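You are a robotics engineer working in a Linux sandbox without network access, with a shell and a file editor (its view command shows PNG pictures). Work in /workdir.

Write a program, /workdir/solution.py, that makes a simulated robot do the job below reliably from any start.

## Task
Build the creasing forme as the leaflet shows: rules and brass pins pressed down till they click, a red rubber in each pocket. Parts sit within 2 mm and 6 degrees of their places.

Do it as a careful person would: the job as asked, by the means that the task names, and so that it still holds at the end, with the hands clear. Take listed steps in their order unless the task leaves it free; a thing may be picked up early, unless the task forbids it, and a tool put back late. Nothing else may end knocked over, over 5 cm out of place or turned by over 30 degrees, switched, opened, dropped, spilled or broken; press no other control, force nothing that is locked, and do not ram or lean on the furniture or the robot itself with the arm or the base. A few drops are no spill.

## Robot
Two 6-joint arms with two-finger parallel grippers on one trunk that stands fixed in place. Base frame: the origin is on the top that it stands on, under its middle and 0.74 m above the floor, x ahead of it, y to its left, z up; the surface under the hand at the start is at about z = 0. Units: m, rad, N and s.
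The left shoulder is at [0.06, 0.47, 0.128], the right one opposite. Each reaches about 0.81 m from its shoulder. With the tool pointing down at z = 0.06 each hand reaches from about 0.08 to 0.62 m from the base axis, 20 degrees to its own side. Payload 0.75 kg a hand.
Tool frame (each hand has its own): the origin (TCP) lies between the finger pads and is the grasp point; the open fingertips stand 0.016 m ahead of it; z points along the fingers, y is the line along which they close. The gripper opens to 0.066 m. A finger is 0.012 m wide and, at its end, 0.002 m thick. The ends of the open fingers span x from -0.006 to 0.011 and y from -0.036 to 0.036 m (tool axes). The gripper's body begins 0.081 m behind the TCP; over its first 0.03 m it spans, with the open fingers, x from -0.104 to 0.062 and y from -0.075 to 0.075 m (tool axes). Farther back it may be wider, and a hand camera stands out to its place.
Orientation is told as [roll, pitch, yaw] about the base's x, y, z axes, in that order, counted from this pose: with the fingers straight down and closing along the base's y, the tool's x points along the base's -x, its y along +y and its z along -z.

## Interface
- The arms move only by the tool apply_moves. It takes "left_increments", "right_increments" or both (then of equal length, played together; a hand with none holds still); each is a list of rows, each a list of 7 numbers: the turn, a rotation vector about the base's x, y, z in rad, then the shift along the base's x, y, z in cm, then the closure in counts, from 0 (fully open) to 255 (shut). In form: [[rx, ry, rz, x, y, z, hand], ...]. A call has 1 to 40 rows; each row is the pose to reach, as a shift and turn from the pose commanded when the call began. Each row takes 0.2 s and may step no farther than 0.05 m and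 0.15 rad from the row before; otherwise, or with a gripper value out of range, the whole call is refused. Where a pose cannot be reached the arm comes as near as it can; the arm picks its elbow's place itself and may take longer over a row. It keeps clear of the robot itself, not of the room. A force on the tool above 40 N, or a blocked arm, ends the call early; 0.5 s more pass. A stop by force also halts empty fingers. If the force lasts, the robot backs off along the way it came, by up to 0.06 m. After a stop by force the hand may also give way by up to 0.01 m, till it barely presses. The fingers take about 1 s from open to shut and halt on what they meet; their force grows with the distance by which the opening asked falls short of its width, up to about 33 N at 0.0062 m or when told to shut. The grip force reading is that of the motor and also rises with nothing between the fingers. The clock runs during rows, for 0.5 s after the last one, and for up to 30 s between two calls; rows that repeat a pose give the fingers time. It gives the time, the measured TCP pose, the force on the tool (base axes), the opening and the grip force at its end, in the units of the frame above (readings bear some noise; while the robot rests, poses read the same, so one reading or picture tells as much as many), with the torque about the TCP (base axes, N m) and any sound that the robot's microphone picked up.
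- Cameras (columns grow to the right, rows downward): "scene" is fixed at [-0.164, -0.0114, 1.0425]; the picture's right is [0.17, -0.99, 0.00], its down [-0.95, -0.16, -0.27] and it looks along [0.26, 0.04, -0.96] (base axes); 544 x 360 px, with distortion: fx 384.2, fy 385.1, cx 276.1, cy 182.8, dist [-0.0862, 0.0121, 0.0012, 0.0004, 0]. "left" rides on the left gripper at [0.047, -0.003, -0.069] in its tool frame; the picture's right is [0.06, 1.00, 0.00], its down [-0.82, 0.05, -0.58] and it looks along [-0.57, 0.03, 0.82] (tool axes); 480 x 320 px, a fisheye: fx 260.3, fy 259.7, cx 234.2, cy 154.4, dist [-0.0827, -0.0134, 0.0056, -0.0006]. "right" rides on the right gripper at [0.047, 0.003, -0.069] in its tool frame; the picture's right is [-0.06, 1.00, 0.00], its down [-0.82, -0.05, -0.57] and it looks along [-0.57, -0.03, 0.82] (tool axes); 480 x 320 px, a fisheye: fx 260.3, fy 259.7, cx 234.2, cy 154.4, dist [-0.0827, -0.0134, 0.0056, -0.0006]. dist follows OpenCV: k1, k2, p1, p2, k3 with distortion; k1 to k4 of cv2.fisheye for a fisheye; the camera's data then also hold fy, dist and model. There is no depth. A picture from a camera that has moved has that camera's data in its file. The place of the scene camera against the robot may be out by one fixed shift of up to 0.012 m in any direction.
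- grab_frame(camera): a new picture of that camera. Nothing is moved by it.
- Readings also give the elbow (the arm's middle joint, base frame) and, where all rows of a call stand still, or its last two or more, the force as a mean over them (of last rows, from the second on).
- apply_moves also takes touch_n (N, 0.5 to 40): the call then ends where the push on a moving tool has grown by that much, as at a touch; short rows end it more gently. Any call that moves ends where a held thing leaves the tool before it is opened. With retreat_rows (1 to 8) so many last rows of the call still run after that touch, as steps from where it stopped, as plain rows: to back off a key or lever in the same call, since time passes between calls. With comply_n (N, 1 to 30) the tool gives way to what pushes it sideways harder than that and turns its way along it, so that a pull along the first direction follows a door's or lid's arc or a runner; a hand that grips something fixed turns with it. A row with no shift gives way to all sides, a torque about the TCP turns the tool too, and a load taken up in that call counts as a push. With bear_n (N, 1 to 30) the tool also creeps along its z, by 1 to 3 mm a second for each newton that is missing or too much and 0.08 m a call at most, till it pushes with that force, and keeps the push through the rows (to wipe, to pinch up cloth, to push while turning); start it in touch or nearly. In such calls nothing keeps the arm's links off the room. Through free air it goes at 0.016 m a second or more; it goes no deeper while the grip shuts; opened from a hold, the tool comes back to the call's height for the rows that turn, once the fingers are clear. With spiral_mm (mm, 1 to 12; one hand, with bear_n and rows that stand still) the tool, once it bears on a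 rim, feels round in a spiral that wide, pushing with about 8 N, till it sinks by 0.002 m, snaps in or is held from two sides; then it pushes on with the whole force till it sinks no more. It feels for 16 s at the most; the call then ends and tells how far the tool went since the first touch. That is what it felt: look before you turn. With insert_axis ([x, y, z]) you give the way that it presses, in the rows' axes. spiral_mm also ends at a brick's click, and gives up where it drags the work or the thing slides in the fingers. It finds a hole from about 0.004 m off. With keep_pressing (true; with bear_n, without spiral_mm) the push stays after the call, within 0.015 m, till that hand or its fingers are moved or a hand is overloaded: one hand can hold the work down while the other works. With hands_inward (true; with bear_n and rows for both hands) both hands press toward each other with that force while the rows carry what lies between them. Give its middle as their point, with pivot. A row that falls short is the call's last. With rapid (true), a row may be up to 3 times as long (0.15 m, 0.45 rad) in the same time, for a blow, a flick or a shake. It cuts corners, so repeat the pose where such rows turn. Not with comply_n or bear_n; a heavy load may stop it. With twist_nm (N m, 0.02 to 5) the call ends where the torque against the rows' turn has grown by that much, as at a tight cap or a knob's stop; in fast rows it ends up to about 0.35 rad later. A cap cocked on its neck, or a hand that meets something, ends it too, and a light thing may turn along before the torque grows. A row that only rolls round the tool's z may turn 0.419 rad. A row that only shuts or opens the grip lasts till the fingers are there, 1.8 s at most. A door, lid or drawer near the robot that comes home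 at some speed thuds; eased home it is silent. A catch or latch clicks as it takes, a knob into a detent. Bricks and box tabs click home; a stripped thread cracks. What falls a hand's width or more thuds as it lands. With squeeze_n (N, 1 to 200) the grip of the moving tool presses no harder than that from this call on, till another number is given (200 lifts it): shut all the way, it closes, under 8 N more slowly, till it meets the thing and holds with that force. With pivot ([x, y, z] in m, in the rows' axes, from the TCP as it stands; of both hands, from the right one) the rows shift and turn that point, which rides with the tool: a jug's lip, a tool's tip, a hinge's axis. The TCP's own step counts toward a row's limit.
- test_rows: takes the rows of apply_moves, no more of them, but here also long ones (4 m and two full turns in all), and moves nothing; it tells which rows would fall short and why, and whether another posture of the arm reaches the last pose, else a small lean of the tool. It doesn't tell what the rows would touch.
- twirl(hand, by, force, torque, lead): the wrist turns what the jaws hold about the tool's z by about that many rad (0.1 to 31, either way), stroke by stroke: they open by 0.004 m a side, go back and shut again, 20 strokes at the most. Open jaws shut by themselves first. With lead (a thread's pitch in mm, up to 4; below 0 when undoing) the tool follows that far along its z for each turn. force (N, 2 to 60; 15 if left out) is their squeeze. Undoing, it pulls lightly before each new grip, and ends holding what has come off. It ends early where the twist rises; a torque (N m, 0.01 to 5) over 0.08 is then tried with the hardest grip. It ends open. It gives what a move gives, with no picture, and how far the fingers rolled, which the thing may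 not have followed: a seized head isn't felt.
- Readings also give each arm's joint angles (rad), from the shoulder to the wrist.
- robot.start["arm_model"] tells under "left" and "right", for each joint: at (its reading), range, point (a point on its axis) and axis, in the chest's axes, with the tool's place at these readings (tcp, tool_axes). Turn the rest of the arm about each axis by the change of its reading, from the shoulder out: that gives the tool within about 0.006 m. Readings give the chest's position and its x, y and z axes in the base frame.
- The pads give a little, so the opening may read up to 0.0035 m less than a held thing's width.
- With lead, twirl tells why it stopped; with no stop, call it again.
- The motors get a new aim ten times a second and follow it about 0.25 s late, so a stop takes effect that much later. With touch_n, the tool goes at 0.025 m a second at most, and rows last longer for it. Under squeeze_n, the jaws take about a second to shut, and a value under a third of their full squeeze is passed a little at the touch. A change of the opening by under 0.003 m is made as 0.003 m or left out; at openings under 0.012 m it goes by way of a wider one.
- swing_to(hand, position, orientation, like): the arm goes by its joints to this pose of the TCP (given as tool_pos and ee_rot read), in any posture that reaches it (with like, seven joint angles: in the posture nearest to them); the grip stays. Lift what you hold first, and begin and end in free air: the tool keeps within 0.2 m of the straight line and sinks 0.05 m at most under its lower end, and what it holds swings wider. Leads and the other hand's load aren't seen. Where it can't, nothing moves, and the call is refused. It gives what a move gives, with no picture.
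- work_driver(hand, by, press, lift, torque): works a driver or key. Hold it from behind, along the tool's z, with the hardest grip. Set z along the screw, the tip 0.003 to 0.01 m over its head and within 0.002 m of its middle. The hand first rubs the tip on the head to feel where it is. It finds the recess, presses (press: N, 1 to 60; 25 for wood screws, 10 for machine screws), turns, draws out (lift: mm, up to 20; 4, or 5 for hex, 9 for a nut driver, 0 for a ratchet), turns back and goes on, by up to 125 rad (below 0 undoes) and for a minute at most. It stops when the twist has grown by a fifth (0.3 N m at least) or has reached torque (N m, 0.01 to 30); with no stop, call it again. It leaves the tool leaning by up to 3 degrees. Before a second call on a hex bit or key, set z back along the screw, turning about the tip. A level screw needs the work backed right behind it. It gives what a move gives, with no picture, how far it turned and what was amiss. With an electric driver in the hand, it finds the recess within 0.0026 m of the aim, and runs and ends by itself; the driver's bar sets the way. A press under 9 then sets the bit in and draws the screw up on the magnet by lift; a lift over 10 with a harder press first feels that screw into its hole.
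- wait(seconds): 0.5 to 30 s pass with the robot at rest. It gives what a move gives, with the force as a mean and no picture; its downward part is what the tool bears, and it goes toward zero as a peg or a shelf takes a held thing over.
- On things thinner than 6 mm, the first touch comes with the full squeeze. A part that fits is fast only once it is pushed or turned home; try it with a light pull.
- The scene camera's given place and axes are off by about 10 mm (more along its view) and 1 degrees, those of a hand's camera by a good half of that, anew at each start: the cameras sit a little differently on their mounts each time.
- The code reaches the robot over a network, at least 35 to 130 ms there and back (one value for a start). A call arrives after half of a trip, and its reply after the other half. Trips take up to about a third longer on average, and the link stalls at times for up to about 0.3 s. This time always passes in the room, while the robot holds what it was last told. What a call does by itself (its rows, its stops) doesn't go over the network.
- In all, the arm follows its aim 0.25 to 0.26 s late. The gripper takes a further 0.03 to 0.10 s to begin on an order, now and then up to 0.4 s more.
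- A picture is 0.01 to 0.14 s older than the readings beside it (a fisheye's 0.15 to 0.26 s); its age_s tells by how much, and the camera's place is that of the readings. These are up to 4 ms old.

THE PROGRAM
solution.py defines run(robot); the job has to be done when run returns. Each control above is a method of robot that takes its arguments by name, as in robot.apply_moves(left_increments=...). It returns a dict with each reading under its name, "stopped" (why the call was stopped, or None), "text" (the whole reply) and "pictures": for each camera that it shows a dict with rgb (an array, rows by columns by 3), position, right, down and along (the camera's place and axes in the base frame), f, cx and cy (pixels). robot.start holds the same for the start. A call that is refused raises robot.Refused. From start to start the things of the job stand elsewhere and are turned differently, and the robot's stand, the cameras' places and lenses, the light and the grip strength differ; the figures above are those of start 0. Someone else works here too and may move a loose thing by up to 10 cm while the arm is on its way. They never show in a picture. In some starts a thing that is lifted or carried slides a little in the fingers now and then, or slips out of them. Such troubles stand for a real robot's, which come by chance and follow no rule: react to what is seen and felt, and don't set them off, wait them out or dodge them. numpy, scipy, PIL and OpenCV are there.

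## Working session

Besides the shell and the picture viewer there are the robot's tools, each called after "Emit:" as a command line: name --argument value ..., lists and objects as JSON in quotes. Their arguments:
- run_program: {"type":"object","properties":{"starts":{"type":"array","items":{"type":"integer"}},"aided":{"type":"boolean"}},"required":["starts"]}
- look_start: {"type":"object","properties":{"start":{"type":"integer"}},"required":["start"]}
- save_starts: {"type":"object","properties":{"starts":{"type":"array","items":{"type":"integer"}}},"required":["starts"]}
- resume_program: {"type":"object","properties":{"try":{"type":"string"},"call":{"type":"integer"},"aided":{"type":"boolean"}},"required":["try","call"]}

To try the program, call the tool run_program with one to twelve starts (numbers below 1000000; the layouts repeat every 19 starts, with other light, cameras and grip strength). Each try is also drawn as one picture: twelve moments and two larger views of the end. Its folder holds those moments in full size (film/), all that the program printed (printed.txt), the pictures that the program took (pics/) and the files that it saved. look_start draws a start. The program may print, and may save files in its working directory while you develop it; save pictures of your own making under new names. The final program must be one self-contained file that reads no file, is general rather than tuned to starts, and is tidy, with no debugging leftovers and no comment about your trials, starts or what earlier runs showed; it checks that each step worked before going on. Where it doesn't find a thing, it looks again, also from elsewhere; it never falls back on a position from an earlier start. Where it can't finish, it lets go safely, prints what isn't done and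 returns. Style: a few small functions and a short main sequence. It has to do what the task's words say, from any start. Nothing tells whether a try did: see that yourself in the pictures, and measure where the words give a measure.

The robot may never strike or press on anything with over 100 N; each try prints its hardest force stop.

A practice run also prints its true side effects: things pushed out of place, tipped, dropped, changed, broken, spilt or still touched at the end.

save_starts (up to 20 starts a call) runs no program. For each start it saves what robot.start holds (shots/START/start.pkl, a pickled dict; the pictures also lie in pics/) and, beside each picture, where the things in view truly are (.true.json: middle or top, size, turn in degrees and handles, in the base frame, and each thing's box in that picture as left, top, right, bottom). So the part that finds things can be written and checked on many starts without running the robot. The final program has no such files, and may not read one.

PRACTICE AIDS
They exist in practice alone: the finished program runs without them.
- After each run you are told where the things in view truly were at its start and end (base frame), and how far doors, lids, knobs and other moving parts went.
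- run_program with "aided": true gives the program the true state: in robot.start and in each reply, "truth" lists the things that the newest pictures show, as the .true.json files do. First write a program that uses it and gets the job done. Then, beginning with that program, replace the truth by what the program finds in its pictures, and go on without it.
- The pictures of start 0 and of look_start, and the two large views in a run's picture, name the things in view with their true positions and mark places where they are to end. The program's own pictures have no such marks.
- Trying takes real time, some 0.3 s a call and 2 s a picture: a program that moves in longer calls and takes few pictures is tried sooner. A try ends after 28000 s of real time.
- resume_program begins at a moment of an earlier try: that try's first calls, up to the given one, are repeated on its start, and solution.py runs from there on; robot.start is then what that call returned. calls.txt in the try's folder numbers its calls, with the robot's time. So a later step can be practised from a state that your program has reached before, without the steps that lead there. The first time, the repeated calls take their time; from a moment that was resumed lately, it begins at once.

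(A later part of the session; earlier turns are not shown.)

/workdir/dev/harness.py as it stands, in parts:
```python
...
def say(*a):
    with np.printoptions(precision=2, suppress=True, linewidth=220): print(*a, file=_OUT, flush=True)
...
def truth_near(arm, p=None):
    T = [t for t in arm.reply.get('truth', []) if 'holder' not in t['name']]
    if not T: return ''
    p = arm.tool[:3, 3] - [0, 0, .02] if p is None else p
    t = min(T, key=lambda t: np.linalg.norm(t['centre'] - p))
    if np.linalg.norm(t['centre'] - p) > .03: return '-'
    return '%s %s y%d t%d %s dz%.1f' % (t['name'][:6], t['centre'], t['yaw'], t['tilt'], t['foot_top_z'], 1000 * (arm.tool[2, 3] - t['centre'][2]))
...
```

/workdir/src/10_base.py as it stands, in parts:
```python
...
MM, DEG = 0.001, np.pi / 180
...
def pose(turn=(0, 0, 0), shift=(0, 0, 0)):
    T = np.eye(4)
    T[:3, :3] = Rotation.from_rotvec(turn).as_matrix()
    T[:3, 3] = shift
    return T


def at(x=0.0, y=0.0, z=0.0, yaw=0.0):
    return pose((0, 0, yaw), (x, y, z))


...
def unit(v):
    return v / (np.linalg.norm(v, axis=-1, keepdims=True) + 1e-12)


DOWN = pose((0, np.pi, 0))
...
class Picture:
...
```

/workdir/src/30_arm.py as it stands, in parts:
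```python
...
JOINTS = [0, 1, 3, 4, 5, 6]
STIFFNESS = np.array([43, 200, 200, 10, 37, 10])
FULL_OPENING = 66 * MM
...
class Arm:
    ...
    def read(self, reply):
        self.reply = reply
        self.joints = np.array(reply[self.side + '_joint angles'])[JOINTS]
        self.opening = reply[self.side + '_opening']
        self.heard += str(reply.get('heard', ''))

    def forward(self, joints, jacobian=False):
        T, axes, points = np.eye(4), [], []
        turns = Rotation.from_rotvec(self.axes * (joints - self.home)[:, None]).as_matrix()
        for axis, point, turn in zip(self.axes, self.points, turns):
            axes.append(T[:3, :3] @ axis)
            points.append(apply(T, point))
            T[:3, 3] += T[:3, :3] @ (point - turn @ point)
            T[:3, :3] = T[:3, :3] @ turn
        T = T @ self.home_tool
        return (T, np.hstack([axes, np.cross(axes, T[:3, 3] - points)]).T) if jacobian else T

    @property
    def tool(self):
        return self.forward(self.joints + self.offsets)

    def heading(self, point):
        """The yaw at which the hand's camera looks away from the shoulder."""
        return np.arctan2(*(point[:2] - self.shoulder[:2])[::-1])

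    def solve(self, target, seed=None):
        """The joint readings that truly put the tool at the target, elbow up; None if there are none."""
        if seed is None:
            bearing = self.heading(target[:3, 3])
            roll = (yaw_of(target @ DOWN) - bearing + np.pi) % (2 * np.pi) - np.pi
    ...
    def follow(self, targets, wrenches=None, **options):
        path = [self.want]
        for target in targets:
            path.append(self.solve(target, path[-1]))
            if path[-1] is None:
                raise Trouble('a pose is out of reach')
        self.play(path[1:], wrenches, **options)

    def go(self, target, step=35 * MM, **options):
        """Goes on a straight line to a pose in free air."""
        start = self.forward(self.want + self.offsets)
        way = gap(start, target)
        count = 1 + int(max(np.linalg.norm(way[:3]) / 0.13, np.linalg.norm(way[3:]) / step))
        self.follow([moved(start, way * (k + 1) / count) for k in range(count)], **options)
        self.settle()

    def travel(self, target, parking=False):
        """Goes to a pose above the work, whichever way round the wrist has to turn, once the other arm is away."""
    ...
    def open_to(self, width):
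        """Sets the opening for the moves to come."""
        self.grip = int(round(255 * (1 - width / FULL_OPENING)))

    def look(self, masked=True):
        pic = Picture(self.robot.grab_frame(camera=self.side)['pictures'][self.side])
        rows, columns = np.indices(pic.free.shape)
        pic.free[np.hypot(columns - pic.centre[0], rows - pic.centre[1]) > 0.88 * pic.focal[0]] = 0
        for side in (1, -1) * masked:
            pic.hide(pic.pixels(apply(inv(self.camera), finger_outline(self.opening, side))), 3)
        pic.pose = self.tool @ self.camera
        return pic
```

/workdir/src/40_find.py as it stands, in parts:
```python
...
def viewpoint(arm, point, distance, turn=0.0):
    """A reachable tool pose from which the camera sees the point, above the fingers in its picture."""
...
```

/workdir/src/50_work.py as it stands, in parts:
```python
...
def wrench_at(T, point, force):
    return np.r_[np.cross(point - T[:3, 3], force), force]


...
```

```bash
cd /workdir && cat src/40_find.py && cat src/50_work.py
```

```text
# ---------------------------------------------------------------- finding things

CELL = 3 * MM
GRID = np.stack(np.meshgrid(np.arange(-0.15, 0.75, CELL), np.arange(-0.6, 0.6, CELL), 0), -1)[:, :, 0]
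WIDE, NEAR = (16, 12, 8, 5, 3, 2), (8, 5, 3, 2)


def colours(pic):
    r, g, b = np.moveaxis(cv2.GaussianBlur(pic.rgb, (0, 0), 0.7).astype(np.float32) + 4, -1, 0)
    wood = (r > 1.06 * g) & (r < 1.6 * g) & (r > 1.25 * b) & (r > 70) & (b > 0.3 * r)
    green = (g > 1.06 * r) & (g > 1.04 * b)
    red = (r > 1.7 * g) & (r > 1.7 * b) & (r > 50)
    return [(mask & (pic.free > 0)).astype(np.float32) for mask in (wood, green, red)]


def spot_boards(pic, size, avoid=()):
    """Rough poses, best first, of wooden rectangles of this size on the green top."""
    pixels = pic.pixels(apply(inv(pic.pose) @ at(z=BOARD_TOP), GRID))
    wood, green = (pic.sample(mask, pixels) for mask in colours(pic)[:2])
    half = int(np.hypot(*size) / 2 / CELL) + 8
    u, v = np.meshgrid(*[np.arange(-half, half + 1) * CELL] * 2)
    yaws, scores = np.arange(0, 90 if size[0] == size[1] else 180, 3) * DEG, []
    for a in yaws:
        out = np.maximum(abs(u * np.cos(a) + v * np.sin(a)) - size[0] / 2, abs(v * np.cos(a) - u * np.sin(a)) - size[1] / 2)
        body, rim, ring = (m / m.sum() for m in (out < 0, (out < 0) & (out > -15 * MM), (out > 3 * MM) & (out < 20 * MM)))
        scores.append(cv2.filter2D(wood, -1, (body + rim) / 2 - ring, borderType=cv2.BORDER_CONSTANT)
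                      - cv2.filter2D(green, -1, (body + rim) / 2, borderType=cv2.BORDER_CONSTANT))
    scores, found = np.array(scores), []
    for board in avoid:
        inside = abs(apply(inv(board.place_for(None)), GRID)[..., :2]) < board.size / 2 + 40 * MM
        scores[:, inside.all(-1)] = -1
    while len(found) < 3 and scores.max() > 0.25:
        a, i, j = np.unravel_index(scores.argmax(), scores.shape)
        found.append(at(*GRID[i, j, :2], BOARD_TOP, yaws[a]))
        scores[:, np.linalg.norm(GRID - GRID[i, j], axis=-1) < 0.12] = -1
    return found


def spot_rubbers(pic, forme):
    """Rough poses of red things of a rubber's size that stand on the green top."""
    _, green, red = colours(pic)
    count, labels, stats, centres = cv2.connectedComponentsWithStats(np.uint8(red))
    found = []
    for k in range(1, count):
        point = pic.ground(centres[k], RUBBER.size[2] / 2)
        area = stats[k, cv2.CC_STAT_AREA] * (np.linalg.norm(point - pic.pose[:3, 3]) / pic.focal[0]) ** 2
        ring = circle(at(*point[:2]), 35 * MM)[:, 0]
        if 200 < area / MM ** 2 < 1300 and pic.sample(green, pic.pixels(apply(inv(pic.pose), ring))).mean() > 0.3:
            found.append(at(*point[:2], RUBBER.size[2]))
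    return found


def most_hits(fits):
    return max(fits, key=lambda fit: fit.hits.sum())


def nearby(T, step):
    return [at(x * step, y * step) @ T for x, y in ((0, 0), (1, 1), (1, -1), (-1, 1), (-1, -1))]


def viewpoint(arm, point, distance, turn=0.0):
    """A reachable tool pose from which the camera sees the point, above the fingers in its picture."""
    for lean in np.arange(-15, 41, 5) * DEG:
        T = at(*point, arm.heading(point)) @ pose((0, -lean, 0)) @ at(yaw=turn) @ DOWN
        T = T @ at(47 * MM - 0.35 * distance, 0, 69 * MM - 0.94 * distance)
        if arm.reaches(T) and np.linalg.norm((T[:3, 3] - arm.shoulder)[:2]) > 0.17:
            return T
    raise Trouble('no view of a thing is within reach')


def nearest_arm(arms, T):
    return min(arms, key=lambda arm: np.linalg.norm(arm.shoulder - T[:3, 3]))


def look_around(arms):
    """Pictures of the top: the scene camera's, then the hands' from several places."""
    for arm in arms:
        arm.park()
    yield Picture(arms[0].robot.grab_frame(camera='scene')['pictures']['scene'])
    for spots in (((75, 0.28), (35, 0.3)), ((60, 0.5), (25, 0.52), (-5, 0.45), (0, 0.22))):
        for arm in arms:
            arm.open_to(FULL_OPENING)
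            for bearing, reach in spots:
                turned = at(*arm.shoulder[:2], 0, -np.sign(arm.shoulder[1]) * bearing * DEG)
                arm.travel(viewpoint(arm, apply(turned, [reach, 0, 0]), 0.32))
                yield arm.look()


def search(arms, name, spot, confirm):
    """Looks around until a closer look confirms something spotted."""
    for pic in look_around(arms):
        for rough in spot(pic):
            try:
                return confirm(nearest_arm(arms, rough), rough)
            except Trouble as trouble:
                say('   not', name, trouble)
    raise Trouble(f'the {name} was not found')


def survey(arm, boards, rough):
    """Looks at a place from above; gives which of the boards lies there, having found its pose."""
    arm.open_to(40 * MM)
    arm.travel(viewpoint(arm, rough[:3, 3], 0.27))
    pic, size = arm.look(), boards[0].size
    spots = [T for T in spot_boards(pic, size) if np.linalg.norm(gap(T, rough)[3:]) < 0.15]
    turns = np.arange(0, 360, 90 if size[0] == size[1] else 180) * DEG
    guesses = [inv(pic.pose) @ T @ at(yaw=turn) for spot in spots[:1] + [rough] for T in nearby(spot, 9 * MM) for turn in turns]
    fits = {board: most_hits(board.fit(pic, guess, doubt_of(4, 30), WIDE) for guess in guesses) for board in boards}
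    board = max(fits, key=lambda board: fits[board].hits.sum())
    say('survey', [(b.name, f.hits.sum(), round(f.share, 2)) for b, f in fits.items()], show(gap(at(), pic.pose @ fits[board].pose)))
    if fits[board].share < 0.55:
        raise Trouble(f'the {board.name} is not where it seemed to be')
    board.pose[arm] = pic.pose @ fits[board].pose
    return board


def survey_rubber(arm, forme, rough):
    arm.open_to(40 * MM)
    arm.travel(viewpoint(arm, rough[:3, 3], 0.21))
    pic, rubber = arm.look(), LooseRubber()
    for spot in sorted(spot_rubbers(pic, forme), key=lambda T: np.linalg.norm(gap(T, rough)[3:])):
        fit = most_hits(rubber.fit(pic, inv(pic.pose) @ spot @ at(yaw=yaw), doubt_of(3, 6), NEAR) for yaw in np.arange(0, 180, 20) * DEG)
        say('rubber', fit.hits.sum(), round(fit.share, 2), show(gap(at(), pic.pose @ fit.pose)))
        if fit.share > 0.55:
            rubber.pose[arm] = pic.pose @ fit.pose
            return rubber
    raise Trouble('no rubber is where one seemed to be')


def sight(arm, board, pic=None, wide=False):
    """Brings the arm's idea of a board's pose up to date from one picture."""
    pic, guess = pic or arm.look(), board.place_for(arm)
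    if arm.load:
        pic.hide(cv2.convexHull(np.float32(pic.pixels(apply(inv(arm.camera) @ arm.held, arm.load.corners)))), 2)
    fit = board.fit(pic, inv(pic.pose) @ guess, doubt_of(1, 3), NEAR)
    if wide and fit.share < 0.8:
        other = most_hits(board.fit(pic, inv(pic.pose) @ T, doubt_of(2, 15), WIDE) for T in nearby(guess, 8 * MM))
        fit = other if other.hits.sum() > 1.15 * fit.hits.sum() else fit
    note(what='sight', pic=pic.pose, fit=fit, board=board.name, camera=arm.camera, full=[s.full for s in board.seats], held=arm.held, load=arm.load and arm.load.name)
    say('      sight', board.name, fit.hits.sum(), '%.2f' % fit.share, show(gap(arm.tool, guess @ inv(fit.pose) @ inv(arm.camera))))
    if fit.share < 0.45:
        raise Trouble(f'the {board.name} was not seen')
    board.pose[arm] = pic.pose @ fit.pose


def calibrate(arm, forme, rough):
    """Finds the camera's place on the gripper from the fingers, and the joints' offsets from views of the forme."""
    survey(arm, [forme], rough)
    views = [(arm.joints, inv(arm.tool @ arm.camera) @ forme.pose[arm])]
    for turn, distance, shift in ((0, 0.17, 0.03), (-50, 0.2, 0.06), (50, 0.2, 0.06), (0, 0.2, 0.12)):
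        middle = forme.pose[arm][:3, 3]
        arm.go(viewpoint(arm, middle + shift * unit(arm.shoulder - middle) * [1, 1, 0], distance, turn * DEG))
        if len(views) == 1:
            pic, model = arm.look(masked=False), finger_model(arm.opening)
            fit = most_hits(fit_pose(pic, pic.light, T, model, doubt_of(0.6, 8), WIDE) for T in nearby(inv(arm.camera), 4 * MM))
            say('fingers', fit.hits.sum(), fit.share, show(gap(arm.camera, inv(fit.pose))))
            if fit.share < 0.4:
                raise Trouble('the fingers were not seen')
            arm.camera = inv(fit.pose)
            forme.pose[arm] = arm.forward(views[0][0]) @ arm.camera @ views[0][1]
        sight(arm, forme, wide=True)
        views.append((arm.joints, inv(arm.tool @ arm.camera) @ forme.pose[arm]))

    def misses(v):
        level = at(v[6], v[7], BOARD_TOP, v[8])
        errors = [gap(arm.forward(q + v[:6]), level @ inv(T) @ inv(arm.camera)) for q, T in views]
        return np.r_[(errors / doubt_of(0.2, 1)).ravel(), v[:6] / (3 * DEG), (v[6:8] - rough[:2, 3]) / 0.02]

    start = forme.pose[arm]
    best = least_squares(misses, np.r_[np.zeros(6), start[:2, 3], yaw_of(start)], loss='soft_l1').x
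    say('offsets', np.degrees(best[:6]), best[6:8] * 1000, np.degrees(best[8]), abs(misses(best)[:-8].reshape(-1, 6)).max(0))
    arm.offsets, forme.pose[arm] = best[:6], at(best[6], best[7], BOARD_TOP, best[8])


# ---------------------------------------------------------------- choosing arm and grip

HOVER = 45 * MM
Move = namedtuple('Move', 'cost arm grip source seat turn target target_turn')


def tips_at(depth, lean, yaw=0.0):
    """The tool's pose in a part's frame, its lowest fingertip corner that far below the part's top."""
    return at(z=5.5 * MM * abs(np.sin(lean)) - depth, yaw=yaw) @ pose((0, -lean, 0)) @ DOWN @ at(z=-FINGERTIP)


def strain(arm, forme, T):
    """How awkward it is to work at a tool pose: near the end of the reach, or near the arm's base, the pole or the leaflet."""
    joints = arm.solve(at(z=HOVER) @ T)
    if joints is None or joints[2] < STRETCHED or arm.solve(T, joints) is None:
        return np.inf
    hand = apply(T, HAND)
    beyond = apply(inv(forme.place_for(arm)), hand)
    crowding = [0.1 - np.linalg.norm((hand - arm.shoulder)[:, :2], axis=1).min(), 0.05 - np.linalg.norm(hand[:, :2], axis=1).min(),
                (beyond[:, 1] - 0.5 * beyond[:, 2] - 0.13 - np.maximum(abs(beyond[:, 0]) - 0.2, 0)).max()]
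    return 8 * max(0, 1.05 - joints[2]) + (joints[5] / 2.4) ** 6 + 2 * joints[3] ** 2 + np.maximum(crowding, 0).sum() / (10 * MM)


def best_turn(arm, forme, board, seat, grip):
    """The cost and the turn of the easiest way round to hold a part in its seat."""
    top = board.place_for(arm) @ seat.top
    turns = arm.heading(top[:3, 3]) - yaw_of(top) + np.array([0, -40, 40, -80, 80]) * DEG if seat.kind is PIN else (0, np.pi)
    return min((strain(arm, forme, top @ at(yaw=turn) @ grip) + 0.01 * k, turn) for k, turn in enumerate(turns))


def best_move(arms, forme, source, seats, target):
    """The easiest way for one arm to bring a part from one of these seats to a seat of the forme."""
    best = Move(np.inf, *[None] * 7)
    for lean in (0, 10, 20, 28, 35):
        for arm, across in product(arms, (0, 90) if target.kind is RUBBER else (0,)):
            grip, extra = tips_at(9 * MM, lean * DEG, across * DEG), lean / 10 + across / 60
            cost, target_turn = best_turn(arm, forme, forme, target, grip) if extra < best.cost else (np.inf, 0)
            for seat in seats if cost + extra < best.cost else ():
                more, turn = best_turn(arm, forme, source, seat, grip)
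                if cost + extra + more < best.cost:
                    best = Move(cost + extra + more, arm, grip, source, seat, turn, target, target_turn)
    return best


def plan(arms, forme, source, kind):
    """The moves for the hardest empty seat: one, or two by way of another seat that both arms reach."""
    seats = [seat for seat in source.seats if seat.kind is kind and seat.full]
    direct = {target: best_move(arms, forme, source, seats, target) for target in forme.seats if target.kind is kind and not target.full}
    target = max(direct, key=lambda target: direct[target].cost)
    routes = [[direct[target]]]
    if direct[target].cost > 6:
        routes += [[first, best_move([first.arm.other], forme, forme, [stop], target)] for stop, first in direct.items()
                   if stop is not target and first.arm]
    route = min(routes, key=lambda route: sum(move.cost + 1 for move in route))
    if any(move.arm is None for move in route):
        raise Trouble(f'a {kind.name} cannot be brought to its place')
    return route


# ---------------------------------------------------------------- handling a part

def width_in(grip, kind):
    return abs(grip[:3, 1]) @ kind.size


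def approach(arm, board, where, heights):
    """Steps down to a tool pose given in the board's frame, correcting by sight; gives what it is off by."""
    for height in heights:
        arm.go(board.pose[arm] @ at(z=height * MM) @ where())
        sight(arm, board)
    return gap(at(z=heights[-1] * MM) @ where(), inv(board.pose[arm]) @ arm.tool)


def pick(arm, board, seat, turn, grip):
    top, kind = seat.top @ at(yaw=turn), seat.kind
    width = width_in(grip, kind)
    arm.open_to(width + 14 * MM)
    arm.travel(board.place_for(arm) @ at(z=HOVER) @ top @ grip)
    sight(arm, board, wide=True)
    miss = approach(arm, board, lambda: top @ grip, (20, 7, 0))
    if np.linalg.norm(miss[3:]) > 1.5 * MM:
        miss = approach(arm, board, lambda: top @ grip, (0,))
    off = gap(inv(grip), inv(arm.tool) @ board.pose[arm] @ top)
    arm.open_to(0)
    arm.play([], squeeze_n=12 if kind is RUBBER else 200)
    say('  pick', kind.name, show(miss), 'opening', arm.opening)
    if not width - 5 * MM < arm.opening < width + 1.5 * MM or arm.opening < 0.6 * MM:
        raise Trouble(f'the {kind.name} was not gripped')
    arm.load, arm.held, seat.full = kind, moved(inv(grip), off * [0, 1, 0, 1, 0, 1]), False
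    start = arm.tool
    arm.go(at(z=16 * MM) @ start, step=5 * MM, rest=0)
    arm.go(at(z=HOVER + 10 * MM) @ start, rest=0)


def check_hold(arm, pic):
    """Finds from a picture how far the part has slid in the fingers."""
    kind, guess = arm.load, inv(arm.camera) @ arm.held
    if kind in RULES:
        ends = np.vstack([edge([s * kind.size[0] / 2, -0.8 * MM, 0], [s * kind.size[0] / 2, 0.8 * MM, 0], [s, 0, 0], 0.2 * MM, 0) for s in (1, -1)])
        fit = fit_pose(pic, pic.warmth, guess, ends, doubt_of(0.01, (1, 0.01, 3)), (10, 4, 2), guess)
    else:
        fit = fit_outline(pic, kind, guess, doubt_of(0.01, (0.05, 0.05, 3)), (10, 4, 2))
    note(what='hold', fit=fit, camera=arm.camera, held=arm.held, load=kind.name)
    say('  hold', fit.hits.sum(), show(gap(at(), inv(guess) @ fit.pose))[3:], truth_near(arm))
    arm.held = arm.camera @ fit.pose


def wrench_at(T, point, force):
    return np.r_[np.cross(point - T[:3, 3], force), force]


# Corner first: shift along, across and up (mm), share of the tilt, and push along, across and up (N).
CORNER_FIRST = np.array([[-3, -1.3, 2, 1, 0, 0, 0], [-3, -1.3, 0, 1, 0, 0, 0], [-3, -1.3, -1.5, 1, 0, 0, -0.3],
                         [-3, -0.5, -1.7, 1, 0, 0.2, -0.4], [-3, 0.2, -2, 1, 0, 0.6, -0.4], [-3, 0.8, -2.2, 1, 0, 1.2, -0.4],
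                         [-1.5, 0.5, -2.5, 1, 0.4, 0.6, -0.4], [0, 0.3, -2.7, 1, 0.9, 0.3, -0.4], [1, 0.1, -3, 1, 1.5, 0.1, -0.5],
                         [1, 0, -3.5, 0.7, 1.5, 0, -1], [1, 0, -4.5, 0.35, 1, 0, -1], [0, 0, -6, 0, 0.5, 0, -2], [0, 0, -8, 0, 0, 0, -2]])
ROUND = np.array([[0, 0, 2, 0, 0, 0, 0], [0, 0, 0, 0, 0, 0, 0], [0, 0, -2, 0, 0, 0, -0.3]]
                 + [[np.cos(a), np.sin(a), -2.5, 0, 0.4 * np.cos(a), 0.4 * np.sin(a), -0.5] for a in np.arange(7)]
                 + [[0, 0, -5, 0, 0, 0, -1], [0, 0, -8, 0, 0, 0, -2]])


def enter(arm, forme, mouth, attempt):
    """Leads the held part into its seat; tells whether it went in."""
    kind = arm.load
    steps = ROUND if kind is PIN else CORNER_FIRST
    outward = np.sign((apply(forme.pose[arm], mouth[:3, 3]) - arm.shoulder) @ (forme.pose[arm] @ mouth)[:3, :2])
    signs = np.r_[outward * [1, (-1) ** attempt], 1]
    corner = kind.size / 2 * signs * [1, 1, 0] * (kind is not PIN)
    tilt = np.array([-signs[1] * 3, signs[0] * (3 if kind is LONG else 4), 0]) * DEG

    def where(step):
        return mouth @ pose(tilt * step[3], corner + step[:3] * signs * MM) @ at(*-corner) @ at(z=kind.size[2]) @ inv(arm.held)

    miss = approach(arm, forme, lambda: where(steps[0]), (10, 3, 0))
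    for _ in range(2):
        if np.linalg.norm(miss[3:5]) > 0.8 * MM:
            miss = approach(arm, forme, lambda: where(steps[0]), (0,))
    frame, targets = forme.pose[arm] @ mouth, [forme.pose[arm] @ where(step) for step in steps[1:]]
    arm.follow(targets, [wrench_at(T, apply(frame, corner), frame[:3, :3] @ (step[4:] * signs)) for T, step in zip(targets, steps[1:])])
    sight(arm, forme)
    foot = inv(forme.pose[arm] @ mouth) @ arm.tool @ arm.held @ at(z=-kind.size[2])
    say('  enter', attempt, 'miss', show(miss), 'foot', show(gap(at(), foot)), truth_near(arm))
    return foot[2, 3] < (kind.proud - kind.size[2]) / 2


def press(arm, T, point, forces):
    """Pushes straight down at a point, harder and harder till a click is heard; tells whether one was."""
    arm.heard = ''
    for force in forces:
        arm.follow([at(z=0.5 * MM) @ T, T, T], [wrench_at(T, point, [0, 0, -force * share]) for share in (0.5, 0.8, 1)])
        say('  press', force, arm.heard, arm.reply[arm.side + '_ft_force'], truth_near(arm))
        if 'snap' in arm.heard:
            break
    arm.follow([T], rest=0)
    return 'snap' in arm.heard and 'pop' not in arm.heard


def let_go(arm, width):
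    arm.open_to(width + 8 * MM)
    arm.load = arm.held = None
    arm.play([])
    start = arm.tool
    arm.settle()
    arm.go(at(z=14 * MM) @ start, step=7 * MM, rest=0)
    arm.go(at(z=HOVER) @ start)


def place(arm, forme, seat, turn, grip, home):
    """Puts the held part in a seat and, if it is to stay, presses it home; tells whether it clicked."""
    kind, mouth = seat.kind, seat.pose @ at(yaw=turn)
    arm.travel(forme.pose[arm] @ mouth @ at(y=9 * MM, z=kind.size[2] + 35 * MM) @ grip)
    sight(arm, forme, wide=True)
    for attempt in range(4):
        arm.go(forme.pose[arm] @ mouth @ at(y=9 * MM, z=kind.size[2] + 22 * MM) @ inv(arm.held))
        pic = arm.look()
        check_hold(arm, pic)
        sight(arm, forme, pic)
        if enter(arm, forme, mouth, attempt):
            break
        arm.go(at(z=15 * MM) @ arm.tool, step=8 * MM, rest=0)
    else:
        raise Trouble(f'the {kind.name} does not go in')
    seat.full = True
    top = forme.pose[arm] @ mouth @ at(z=kind.proud - 1 * MM)
    clicked = press(arm, top @ inv(arm.held), top[:3, 3], (13, 20) if home and kind is not RUBBER else (3,))
    let_go(arm, width_in(grip, kind))
    say('  placed', truth_near(arm, top[:3, 3]))
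    return clicked


def press_home(arm, forme, seat):
    """Presses a part down with the shut fingertips, across it if it is a rule; tells whether it clicked."""
    top = forme.pose[arm] @ seat.top
    turns = np.arange(0, 360, 30)
    options = [(lean / 10 + 2 * np.cos(turn * DEG) ** 2 * (seat.kind in RULES), seat.top @ tips_at(0, lean * DEG, turn * DEG) @ at(x=5 * MM * (lean > 0) * -1))
               for lean in (0, 12, 24, 35) for turn in turns]
    where = min(options, key=lambda option: option[0] + strain(arm, forme, forme.pose[arm] @ option[1]))[1]
    arm.open_to(3 * MM)
    arm.travel(forme.pose[arm] @ at(z=35 * MM) @ where)
    sight(arm, forme, wide=True)
    say('  home', show(approach(arm, forme, lambda: where, (12, 5))))
    top = forme.pose[arm] @ seat.top
    arm.follow([forme.pose[arm] @ at(z=height * MM) @ where for height in (2, 0)], rest=0)
    clicked = press(arm, forme.pose[arm] @ at(z=-1 * MM) @ where, top[:3, 3], (18, 24, 29))
    arm.go(forme.pose[arm] @ at(z=HOVER) @ where)
    return clicked
```

```bash
cd /workdir && cat dev/main1.py dev/harness.py dev/mk.sh dev/state.py dev/lib.py
```

```text
def setup(robot):
    arms = [Arm(robot, s) for s in ('left', 'right')]
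    arms[0].other, arms[1].other = arms[1], arms[0]
    forme, racks = make_boards()
    def both(arm, rough):
        calibrate(arm, forme, rough); calibrate(arm.other, forme, rough)
    search(arms, 'forme', lambda pic: spot_boards(pic, forme.size), both)
    return arms, forme, racks
def run(robot):
    robot = spy(robot)
    arms, forme, racks = restore(robot)[:3] if 'STATE' in globals() else setup(robot)
    for kind in RULES + [RUBBER, PIN]:
        while any(s.kind is kind and not s.full for s in forme.seats):
            checkpoint(arms, [forme] + racks)
            if kind is RUBBER:
                source = search(arms, 'rubber', lambda pic: spot_rubbers(pic, forme), lambda arm, rough: survey_rubber(arm, forme, rough))
            else:
                source = next(r for r in racks if any(s.kind is kind for s in r.seats))
                while not source.pose:
                    search(arms, 'rack', lambda pic: spot_boards(pic, source.size, [b for b in [forme] + racks if b.pose]), lambda arm, rough: survey(arm, racks, rough))
            t = _tm.time(); route = plan(arms, forme, source, kind)
            say(kind.name, [(m.arm.side, round(m.cost, 1), round(np.degrees(np.arccos(-m.grip[2, 2]))), m.target.pose[:2, 3] * 1000) for m in route], round(_tm.time() - t, 1), 's', arms[0].reply.get('clock'))
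            for m in route:
                pick(m.arm, m.source, m.seat, m.turn, m.grip)
                clicked = place(m.arm, forme, m.target, m.target_turn, m.grip, m is route[-1])
            if kind is not RUBBER and not clicked:
                say('  clicked', press_home(m.arm, forme, m.target))
    for a in arms: a.park()


import pickle as _pk, time as _tm
_OUT = open('out.txt', 'w')
def say(*a):
    with np.printoptions(precision=2, suppress=True, linewidth=220): print(*a, file=_OUT, flush=True)
def show(v): return np.r_[np.degrees(v[:3]), np.array(v[3:]) * 1000]
class Spy:
    def __init__(s, robot):
        s._r = robot; s.start = robot.start; s.Refused = robot.Refused; s.f = open('calls.pkl', 'wb'); s.n = 0
        _pk.dump(('start', {}, robot.start), s.f)
    def __getattr__(s, name):
        def call(**kw):
            r = getattr(s._r, name)(**kw); s.n += 1; _pk.dump((name, kw, r), s.f); s.f.flush(); return r
        return call
def note(**kw):
    kw = {k: (dict(v._asdict()) if hasattr(v, '_asdict') else v) for k, v in kw.items()}
    _pk.dump(('note', kw, None), SPY[0].f); SPY[0].f.flush()
SPY = []
def spy(robot):
    SPY.append(Spy(robot)); return SPY[0]

def checkpoint(arms, boards, **more):
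    st = dict(n=SPY[0].n + BASE[0], arms=[{k: v for k, v in a.__dict__.items() if k not in ('robot', 'reply', 'other', 'load')} | dict(load=a.load and a.load.name) for a in arms],
              boards=[dict(pose={a.side: T for a, T in b.pose.items()}, full=[s.full for s in b.seats]) for b in boards], more=more)
    note(what='checkpoint', state=st); say('checkpoint', st['n'])
BASE = [0]
def restore(robot):
    import base64
    st = _pk.loads(base64.b64decode(STATE)); BASE[0] = st['n']
    arms = []
    for d in st['arms']:
        a = Arm.__new__(Arm); a.__dict__.update(d); a.robot = robot; a.reply = {}; arms.append(a)
        a.load = {k.name: k for k in RULES + [PIN, RUBBER]}.get(d['load'])
    arms[0].other, arms[1].other = arms[1], arms[0]
    forme, racks = make_boards()
    for b, d in zip([forme] + racks, st['boards']):
        b.pose = {a: d['pose'][a.side] for a in arms if a.side in d['pose']}
        for s, f in zip(b.seats, d['full']): s.full = f
    return arms, forme, racks, st['more']
def truth_near(arm, p=None):
    T = [t for t in arm.reply.get('truth', []) if 'holder' not in t['name']]
    if not T: return ''
    p = arm.tool[:3, 3] - [0, 0, .02] if p is None else p
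    t = min(T, key=lambda t: np.linalg.norm(t['centre'] - p))
    if np.linalg.norm(t['centre'] - p) > .03: return '-'
    return '%s %s y%d t%d %s dz%.1f' % (t['name'][:6], t['centre'], t['yaw'], t['tilt'], t['foot_top_z'], 1000 * (arm.tool[2, 3] - t['centre'][2]))
def brief(arm):
    return ' | '.join(l for l in arm.reply['text'].split('\n') if not l.startswith(('left_', 'right_', 'chest', 'left joints', 'right joints', 'truth', 'clock', 'stops so far')))
#!/bin/bash
cd /workdir; cat src/*.py dev/harness.py "$@" > solution.py; python3 -c "import ast;ast.parse(open('solution.py').read())"
"""state.py RUN N -> dev/st.py with the checkpoint at call N"""
import sys, base64; sys.path.insert(0,'/workdir/dev')
from lib import *
for n,k,r in load(sys.argv[1]):
    if n=='note' and k['what']=='checkpoint' and k['state']['n']==int(sys.argv[2]):
        open('/workdir/dev/st.py','w').write('STATE = %r\n'%base64.b64encode(pickle.dumps(k['state']))); print('ok')
import glob, pickle, sys
for f in sorted(glob.glob('/workdir/src/*.py')): exec(compile(open(f).read(), f, 'exec'))
from sheet import sheet
np.set_printoptions(precision=2, suppress=True, linewidth=200)
def show(v): return np.r_[np.degrees(v[:3]), np.array(v[3:]) * 1000]
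def load(run):
    out = []; f = open(glob.glob(f'/workdir/runs/{run}*/calls.pkl')[0], 'rb')
    while True:
        try: out.append(pickle.load(f))
        except Exception: return out
def draw(pic, T, model, ok=None, scale=2, im=None, mask=False):
    if im is None:
        im = pic.rgb[:, :, ::-1].copy()
        if mask: im[pic.free == 0] = im[pic.free == 0] // 2 + np.uint8([60, 0, 0])
        im = cv2.resize(im, None, fx=scale, fy=scale, interpolation=cv2.INTER_CUBIC)
    P = model[:, 0] if model.ndim == 3 else model
    for k, u in enumerate(pic.pixels(apply(T, P))):
        u = (u + .5) * scale - .5
        if abs(u).max() < 3000: cv2.circle(im, (int(u[0] * 16), int(u[1] * 16)), 14, (0, 255, 0) if ok is None or ok[k] else (0, 0, 255), -1, cv2.LINE_AA, 4)
    return im
```

```bash
cd /workdir && cat runs/014_start0/out.txt | cut -c1-260; cat dev/t4.py; cat dev/sheet.py
```

```text
survey [('forme', np.int64(438), np.float64(0.99))] [ -2.86   4.69 -86.76 159.37  14.41  13.53]
fingers 163 0.9157303370786517 [-0.66 -0.09  0.11  3.71  1.39 -3.88]
      sight forme 511 0.99 [-0.07  0.71 -1.27 -8.95  0.25  0.29]
      sight forme 513 1.00 [ 0.26  0.19  0.13  2.34 -1.19  0.19]
      sight forme 558 1.00 [ 0.02 -0.51 -0.08 -3.42  2.28 -1.21]
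      sight forme 613 1.00 [-0.19  0.34 -0.25 -0.65 -1.53  2.67]
offsets [ 1.72  0.08 -0.35 -3.85 -1.7  -2.55] [178.62   8.2 ] -90.48018067407709 [1.46 1.24 0.51 1.64 0.66 0.29]
survey [('forme', np.int64(383), np.float64(1.0))] [ -3.28   1.56 -90.11 168.9    5.01  22.29]
fingers 176 0.9887640449438202 [ 0.79  0.12 -0.14  2.66 -0.61  3.85]
      sight forme 516 1.00 [-0.36 -0.15  0.71 -3.91 -1.74 -0.3 ]
      sight forme 483 1.00 [-0.06 -0.23 -0.01 -0.25  1.66  0.01]
      sight forme 551 1.00 [ 0.13  0.28 -0.05  3.49 -0.68  1.06]
      sight forme 653 1.00 [ 0.03  0.04  0.4  -1.73  0.18  1.29]
offsets [ 1.95  0.48 -0.94 -2.14 -1.13  0.26] [171.7   14.14] -88.9519363794704 [1.16 0.87 0.27 1.93 1.19 0.42]
checkpoint 26
survey [('rack of long rules', np.int64(206), np.float64(0.78)), ('rack of short rules', np.int64(215), np.float64(0.94))] [  -0.17    0.24 -107.01  255.02 -280.25   20.54]
survey [('rack of long rules', np.int64(197), np.float64(0.65)), ('rack of short rules', np.int64(158), np.float64(0.61))] [ -0.33  -0.52 -99.14 274.53 309.89  20.73]
long rule [('left', np.float64(0.3), 0, array([60.,  0.]))] 0.1 s 54.9
      sight rack of long rules 204 0.84 [-0.38 -0.18 -0.13 -1.   -1.36  0.22]
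      sight rack of long rules 178 0.83 [-0.06 -0.07 -0.04 -0.19  0.38 -0.05]
      sight rack of long rules 153 0.79 [-0.06 -0.04  0.04 -0.44  0.21  0.16]
      sight rack of long rules 145 0.80 [-0.03 -0.06  0.05  0.3  -0.69  0.53]
  pick long rule [ 0.07  0.2  -0.14 -0.02 -0.31  0.24] opening 0.0016
      sight forme 471 1.00 [ 0.06 -0.24 -0.08 -2.74 -1.61 -1.37]
  hold 16 [ 0.19 -0.    2.31] long c [0.174, -0.042, 0.053] y-89 t0 [0.042, 0.065] dz19.6
      sight forme 427 1.00 [-0.08  0.03 -0.06 -0.   -0.18  0.61]
      sight forme 374 0.99 [-0.    0.03  0.04 -0.46 -0.08  0.49]
      sight forme 329 1.00 [ 0.12 -0.12 -0.02  0.15  0.32 -0.88]
      sight forme 339 1.00 [-0.06  0.06  0.09  0.23  0.03 -0.09]
      sight forme 332 1.00 [-0.1  -0.02  0.02  0.26 -0.35  0.86]
    * 79.8 heard: snap
      sight forme 252 1.00 [ 0.02  0.01 -0.17 -0.23  0.05 -0.41]
  enter 0 miss [-0.34 -0.09  0.05 -0.24 -0.12 -0.09] foot [  0.3    0.31   0.2   -0.24  -0.04 -10.97] long c [0.175, -0.05, 0.017] y-90 t1 [0.005, 0.029] dz18.7
  press 13  [3.4, -13.7, 26.0] long c [0.175, -0.05, 0.017] y-90 t0 [0.005, 0.029] dz18.5
  press 20  [2.8, -10.9, 31.2] long c [0.175, -0.05, 0.017] y-90 t0 [0.005, 0.028] dz17.0
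  placed long c [0.175, -0.05, 0.017] y-90 t0 [0.005, 0.028] dz63.2
      sight forme 264 0.97 [0.18 0.35 0.24 3.21 1.92 0.39]
      sight forme 205 0.95 [-0.06  0.06 -0.14 -0.93 -0.34  0.27]
      sight forme 176 0.95 [ 0.01  0.01 -0.01 -0.3   0.11 -0.36]
  home [ 0.11  0.33 -0.03 -0.32 -1.33 -1.11]
  press 18  [5.1, -19.7, 32.6] long c [0.175, -0.05, 0.017] y-90 t0 [0.005, 0.028] dz28.5
    * 98.5 stopped in row 7 (left hand): the force on the tool passed its limit at 40 N (the readings are from after the stop); the commanded pose is now the measured one
import sys,json; sys.path.insert(0,'/workdir/dev')
from lib import *
L=load('014'); forme,racks=make_boards()
cams={}
P=[]
for n,k,r in L:
    if n=='apply_moves': rep=r
    if n=='grab_frame': P.append((k['camera'],r,rep))
    if n=='note' and k['what']=='sight': cams[P[-1][0]]=k['camera']
ims=[]
for side,r,rep in P[13:17]:
    pic=Picture(r['pictures'][side])
    if side=='scene': continue
    for s in (1,-1): pic.hide(pic.pixels(apply(inv(cams[side]), finger_outline(rep[side+'_opening'], s))),3)
    spot=spot_boards(pic,racks[0].size)[0]
    for b in racks:
      for turn in range(4):
        fit=most_hits(b.fit(pic,inv(pic.pose)@T@at(yaw=turn*np.pi/2),doubt_of(4,30),WIDE) for T in nearby(spot,9*MM))
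        m=b.model(); out=[]
        for c in (.012,.03,.06,.1):
            f,nm,iv,g=find_edges(pic,pic.warmth,fit.pose,m,2,c); out.append('%.2f'%(g[148:].sum()/iv[148:].sum()))
        print(side,b.name,turn,fit.hits.sum(),'%.2f'%fit.share,out,np.median(pic.warmth[colours(pic)[0]>0]))
    ims.append(pic.rgb[:,:,::-1])
sheet(ims,'/workdir/v/a.png',2,1.4)
import cv2, numpy as np, sys
def sheet(ims, out, cols=3, scale=1.0, labels=None):
    o=[]
    for k,im in enumerate(ims):
        if im.ndim==2: im=cv2.cvtColor(im,cv2.COLOR_GRAY2BGR)
        im=cv2.resize(im,None,fx=scale,fy=scale,interpolation=cv2.INTER_CUBIC) if scale!=1 else im.copy()
        if labels: cv2.putText(im,str(labels[k]),(3,14),0,0.5,(0,255,255),1)
        o.append(im)
    h=max(i.shape[0] for i in o); w=max(i.shape[1] for i in o)
    o=[np.pad(i,((0,h-i.shape[0]),(0,w-i.shape[1]),(0,0))) for i in o]
    while len(o)%cols: o.append(np.zeros_like(o[0]))
    cv2.imwrite(out,np.vstack([np.hstack(o[r:r+cols]) for r in range(0,len(o),cols)]))
```

View /workdir/start0/pics/000_scene.png

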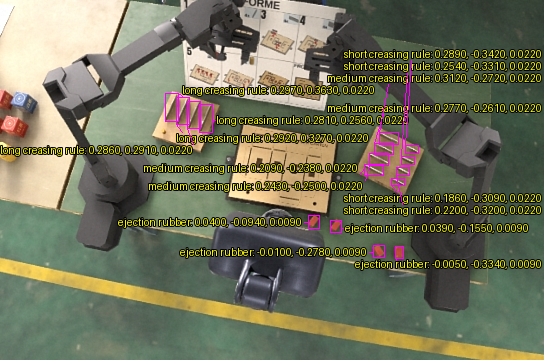

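```bash
cd /workdir && python3 dev/t4.py
```

```text
right rack of long rules 0 130 0.43 ['0.59', '0.53', '0.47', '0.03'] 0.24565926
right rack of long rules 1 109 0.33 ['0.21', '0.14', '0.08', '0.00'] 0.24565926
right rack of long rules 2 117 0.33 ['0.37', '0.33', '0.30', '0.15'] 0.24565926
right rack of long rules 3 116 0.35 ['0.30', '0.27', '0.20', '0.06'] 0.24565926
right rack of short rules 0 109 0.34 ['0.24', '0.14', '0.09', '0.04'] 0.24565926
right rack of short rules 1 120 0.33 ['0.36', '0.32', '0.28', '0.07'] 0.24565926
right rack of short rules 2 119 0.34 ['0.25', '0.23', '0.16', '0.03'] 0.24565926
right rack of short rules 3 119 0.38 ['0.51', '0.47', '0.41', '0.05'] 0.24565926
left rack of long rules 0 134 0.61 ['0.48', '0.28', '0.10', '0.00'] 0.25827366
left rack of long rules 1 104 0.39 ['0.11', '0.04', '0.01', '0.00'] 0.25827366
left rack of long rules 2 196 0.65 ['0.64', '0.39', '0.16', '0.00'] 0.25827366
left rack of long rules 3 100 0.44 ['0.10', '0.02', '0.01', '0.00'] 0.25827366
left rack of short rules 0 101 0.40 ['0.09', '0.03', '0.01', '0.00'] 0.25827366
left rack of short rules 1 157 0.60 ['0.52', '0.31', '0.12', '0.00'] 0.25827366
left rack of short rules 2 100 0.41 ['0.10', '0.01', '0.01', '0.00'] 0.25827366
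left rack of short rules 3 143 0.60 ['0.49', '0.29', '0.14', '0.00'] 0.25827366
```

View /workdir/v/a.png

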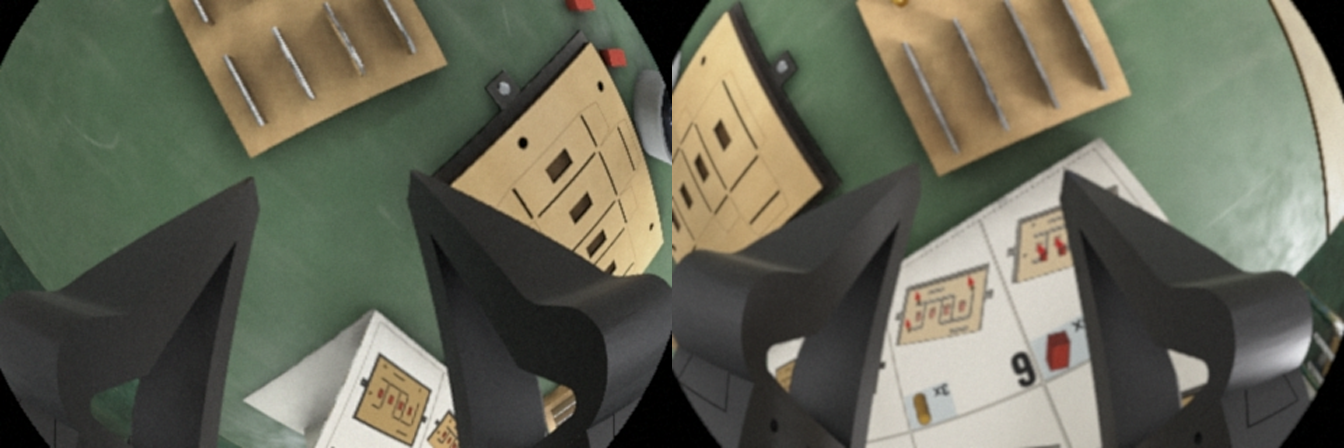

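```bash
cd /workdir && python3 - <<'EOF'
import re
def sub(path, a, b, n=1):
    s = open(path).read(); assert s.count(a) >= 1, (path, a); open(path, 'w').write(s.replace(a, b) if n == 0 else s.replace(a, b, n))
sub('src/30_arm.py', "[43, 200, 200, 10, 37, 10]", "[43, 265, 227, 10, 37, 10]")
sub('src/30_arm.py', """        pic = Picture(self.robot.grab_frame(camera=self.side)['pictures'][self.side])
""", """        reply = self.robot.grab_frame(camera=self.side)
        self.heard += str(reply.get('heard', ''))
        pic = Picture(reply['pictures'][self.side])
""")
sub('src/30_arm.py', """    def forward(self, joints, jacobian=False):""", """    @property
    def clicked(self):
        return self.heard.rfind('snap') > self.heard.rfind('pop')

    def forward(self, joints, jacobian=False):""")
sub('src/40_find.py', '''def viewpoint(arm, point, distance, turn=0.0):
    """A reachable tool pose from which the camera sees the point, above the fingers in its picture."""
    for lean in np.arange(-15, 41, 5) * DEG:
        T = at(*point, arm.heading(point)) @ pose((0, -lean, 0)) @ at(yaw=turn) @ DOWN
        T = T @ at(47 * MM - 0.35 * distance, 0, 69 * MM - 0.94 * distance)
''', '''def viewpoint(arm, point, distance, turn=0.0, slant=22 * DEG):
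    """A reachable tool pose from which the camera sees the point at this slant to the fingers' direction."""
    for lean in sorted(np.arange(-40, 41, 5) * DEG, key=lambda lean: abs(lean + 10 * DEG)):
        T = at(*point, arm.heading(point)) @ pose((0, -lean, 0)) @ at(yaw=turn) @ DOWN
        T = T @ at(*distance * np.array([np.sin(slant), 0, -np.cos(slant)]) - arm.camera[:3, 3])
''')
sub('src/40_find.py', """    arm.open_to(40 * MM)
    arm.travel(viewpoint(arm, rough[:3, 3], 0.27))""", """    arm.open_to(FULL_OPENING)
    arm.travel(viewpoint(arm, rough[:3, 3], 0.27, slant=26 * DEG))""")
sub('src/40_find.py', """    for turn, distance, shift in ((0, 0.17, 0.03), (-50, 0.2, 0.06), (50, 0.2, 0.06), (0, 0.2, 0.12)):
        middle = forme.pose[arm][:3, 3]
        arm.go(viewpoint(arm, middle + shift * unit(arm.shoulder - middle) * [1, 1, 0], distance, turn * DEG))
""", """    arm.open_to(40 * MM)
    for turn, distance, shift in ((0, 0.17, 0.03), (-50, 0.2, 0.06), (50, 0.2, 0.06), (0, 0.2, 0.12)):
        middle = forme.pose[arm][:3, 3]
        arm.go(viewpoint(arm, middle + shift * unit(arm.shoulder - middle) * [1, 1, 0], distance, turn * DEG, 10 * DEG))
""")
sub('src/50_work.py', '''    arm.heard = ''
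    for force in forces:
        arm.follow([at(z=0.5 * MM) @ T, T, T], [wrench_at(T, point, [0, 0, -force * share]) for share in (0.5, 0.8, 1)])
        say('  press', force, arm.heard, arm.reply[arm.side + '_ft_force'], truth_near(arm))
        if 'snap' in arm.heard:
            break
    arm.follow([T], rest=0)
    return 'snap' in arm.heard and 'pop' not in arm.heard
''', '''    for force in forces:
        if not arm.clicked:
            try:
                arm.follow([at(z=0.5 * MM) @ T, T, T], [wrench_at(T, point, [0, 0, -force * share]) for share in (0.5, 0.8, 1)])
            except Trouble:
                return arm.clicked
            say('  press', force, arm.heard, arm.reply[arm.side + '_ft_force'], truth_near(arm))
    arm.follow([T], rest=0)
    return arm.clicked
''')
sub('src/50_work.py', """    kind, mouth = seat.kind, seat.pose @ at(yaw=turn)
""", """    kind, mouth, arm.heard = seat.kind, seat.pose @ at(yaw=turn), ''
""")
sub('src/50_work.py', "(13, 20) if home", "(8, 14, 18) if home")
sub('src/50_work.py', "(18, 24, 29))", "(16, 22, 27))")
sub('src/50_work.py', """    arm.open_to(3 * MM)
    arm.travel(forme""", """    arm.open_to(3 * MM)
    arm.heard = ''
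    arm.travel(forme""")
EOF
dev/mk.sh dev/main1.py && echo built
```

```text
built
```

Emit:
run_program --starts '[0]' --aided true

```text
start 0: the program crashed; ended at 471 s after 421 calls; force stops 1, the hardest at 40 N; side effects: none; picture: runs/015_start0/film.png
truly, at the start (base frame, m): ejection rubber middle [0.04, -0.094, 0.009], turned -118.0 degrees; ejection rubber middle [0.039, -0.155, 0.009], turned -115.0 degrees; ejection rubber middle [-0.01, -0.278, 0.009], turned -51.0 degrees; ejection rubber middle [-0.005, -0.334, 0.009], turned -84.0 degrees; long creasing rule middle [0.297, 0.363, 0.022], turned -99.0 degrees; long creasing rule middle [0.292, 0.327, 0.022], turned -99.0 degrees; long creasing rule middle [0.286, 0.291, 0.022], turned -99.0 degrees; long creasing rule middle [0.281, 0.256, 0.022], turned -99.0 degrees; medium creasing rule middle [0.209, -0.238, 0.022], turned -108.0 degrees; medium creasing rule middle [0.243, -0.25, 0.022], turned -108.0 degrees; medium creasing rule middle [0.277, -0.261, 0.022], turned -108.0 degrees; medium creasing rule middle [0.312, -0.272, 0.022], turned -108.0 degrees; short creasing rule middle [0.186, -0.309, 0.022], turned -108.0 degrees; short creasing rule middle [0.22, -0.32, 0.022], turned -108.0 degrees; short creasing rule middle [0.254, -0.331, 0.022], turned -108.0 degrees; short creasing rule middle [0.289, -0.342, 0.022], turned -108.0 degrees
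truly, at the end (base frame, m): ejection rubber middle [0.04, -0.094, 0.009], turned -118.0 degrees; ejection rubber middle [0.039, -0.155, 0.009], turned -115.0 degrees; ejection rubber middle [-0.01, -0.278, 0.009], turned -51.0 degrees; ejection rubber middle [-0.005, -0.334, 0.009], turned -84.0 degrees; long creasing rule middle [0.175, 0.01, 0.017], turned -90.0 degrees; long creasing rule middle [0.175, -0.05, 0.017], turned -90.0 degrees; long creasing rule middle [0.175, 0.05, 0.023], turned -90.0 degrees; long creasing rule middle [0.175, 0.11, 0.017], turned -90.0 degrees; medium creasing rule middle [0.26, 0.08, 0.017], turned -90.0 degrees; medium creasing rule middle [0.222, 0.08, 0.017], turned -90.0 degrees; medium creasing rule middle [0.128, -0.02, 0.017], turned 90.0 degrees; short creasing rule middle [0.222, -0.07, 0.017], turned -90.0 degrees; brass lay pin middle [0.217, 0.366, 0.022], turned -98.0 degrees; brass lay pin middle [0.211, 0.321, 0.022], turned -98.0 degrees; brass lay pin middle [0.205, 0.277, 0.022], turned -98.0 degrees; short rule holder middle [0.247, -0.29, 0.009], turned -108.0 degrees
Traceback (most recent call last):
  File "solution.py", line 923, in run
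    pick(m.arm, m.source, m.seat, m.turn, m.grip)
    ~~~~^^^^^^^^^^^^^^^^^^^^^^^^^^^^^^^^^^^^^^^^^
  File "solution.py", line 720, in pick
    arm.travel(board.place_for(arm) @ at(z=HOVER) @ top @ grip)
    ~~~~~~~~~~^^^^^^^^^^^^^^^^^^^^^^^^^^^^^^^^^^^^^^^^^^^^^^^^^
  File "solution.py", line 444, in travel
    self.play(path)
    ~~~~~~~~~^^^^^^
  File "solution.py", line 410, in play
    raise Trouble(self.reply['stopped'] or 'the arm fell short')
<run_path>.Trouble: the arm fell short
```

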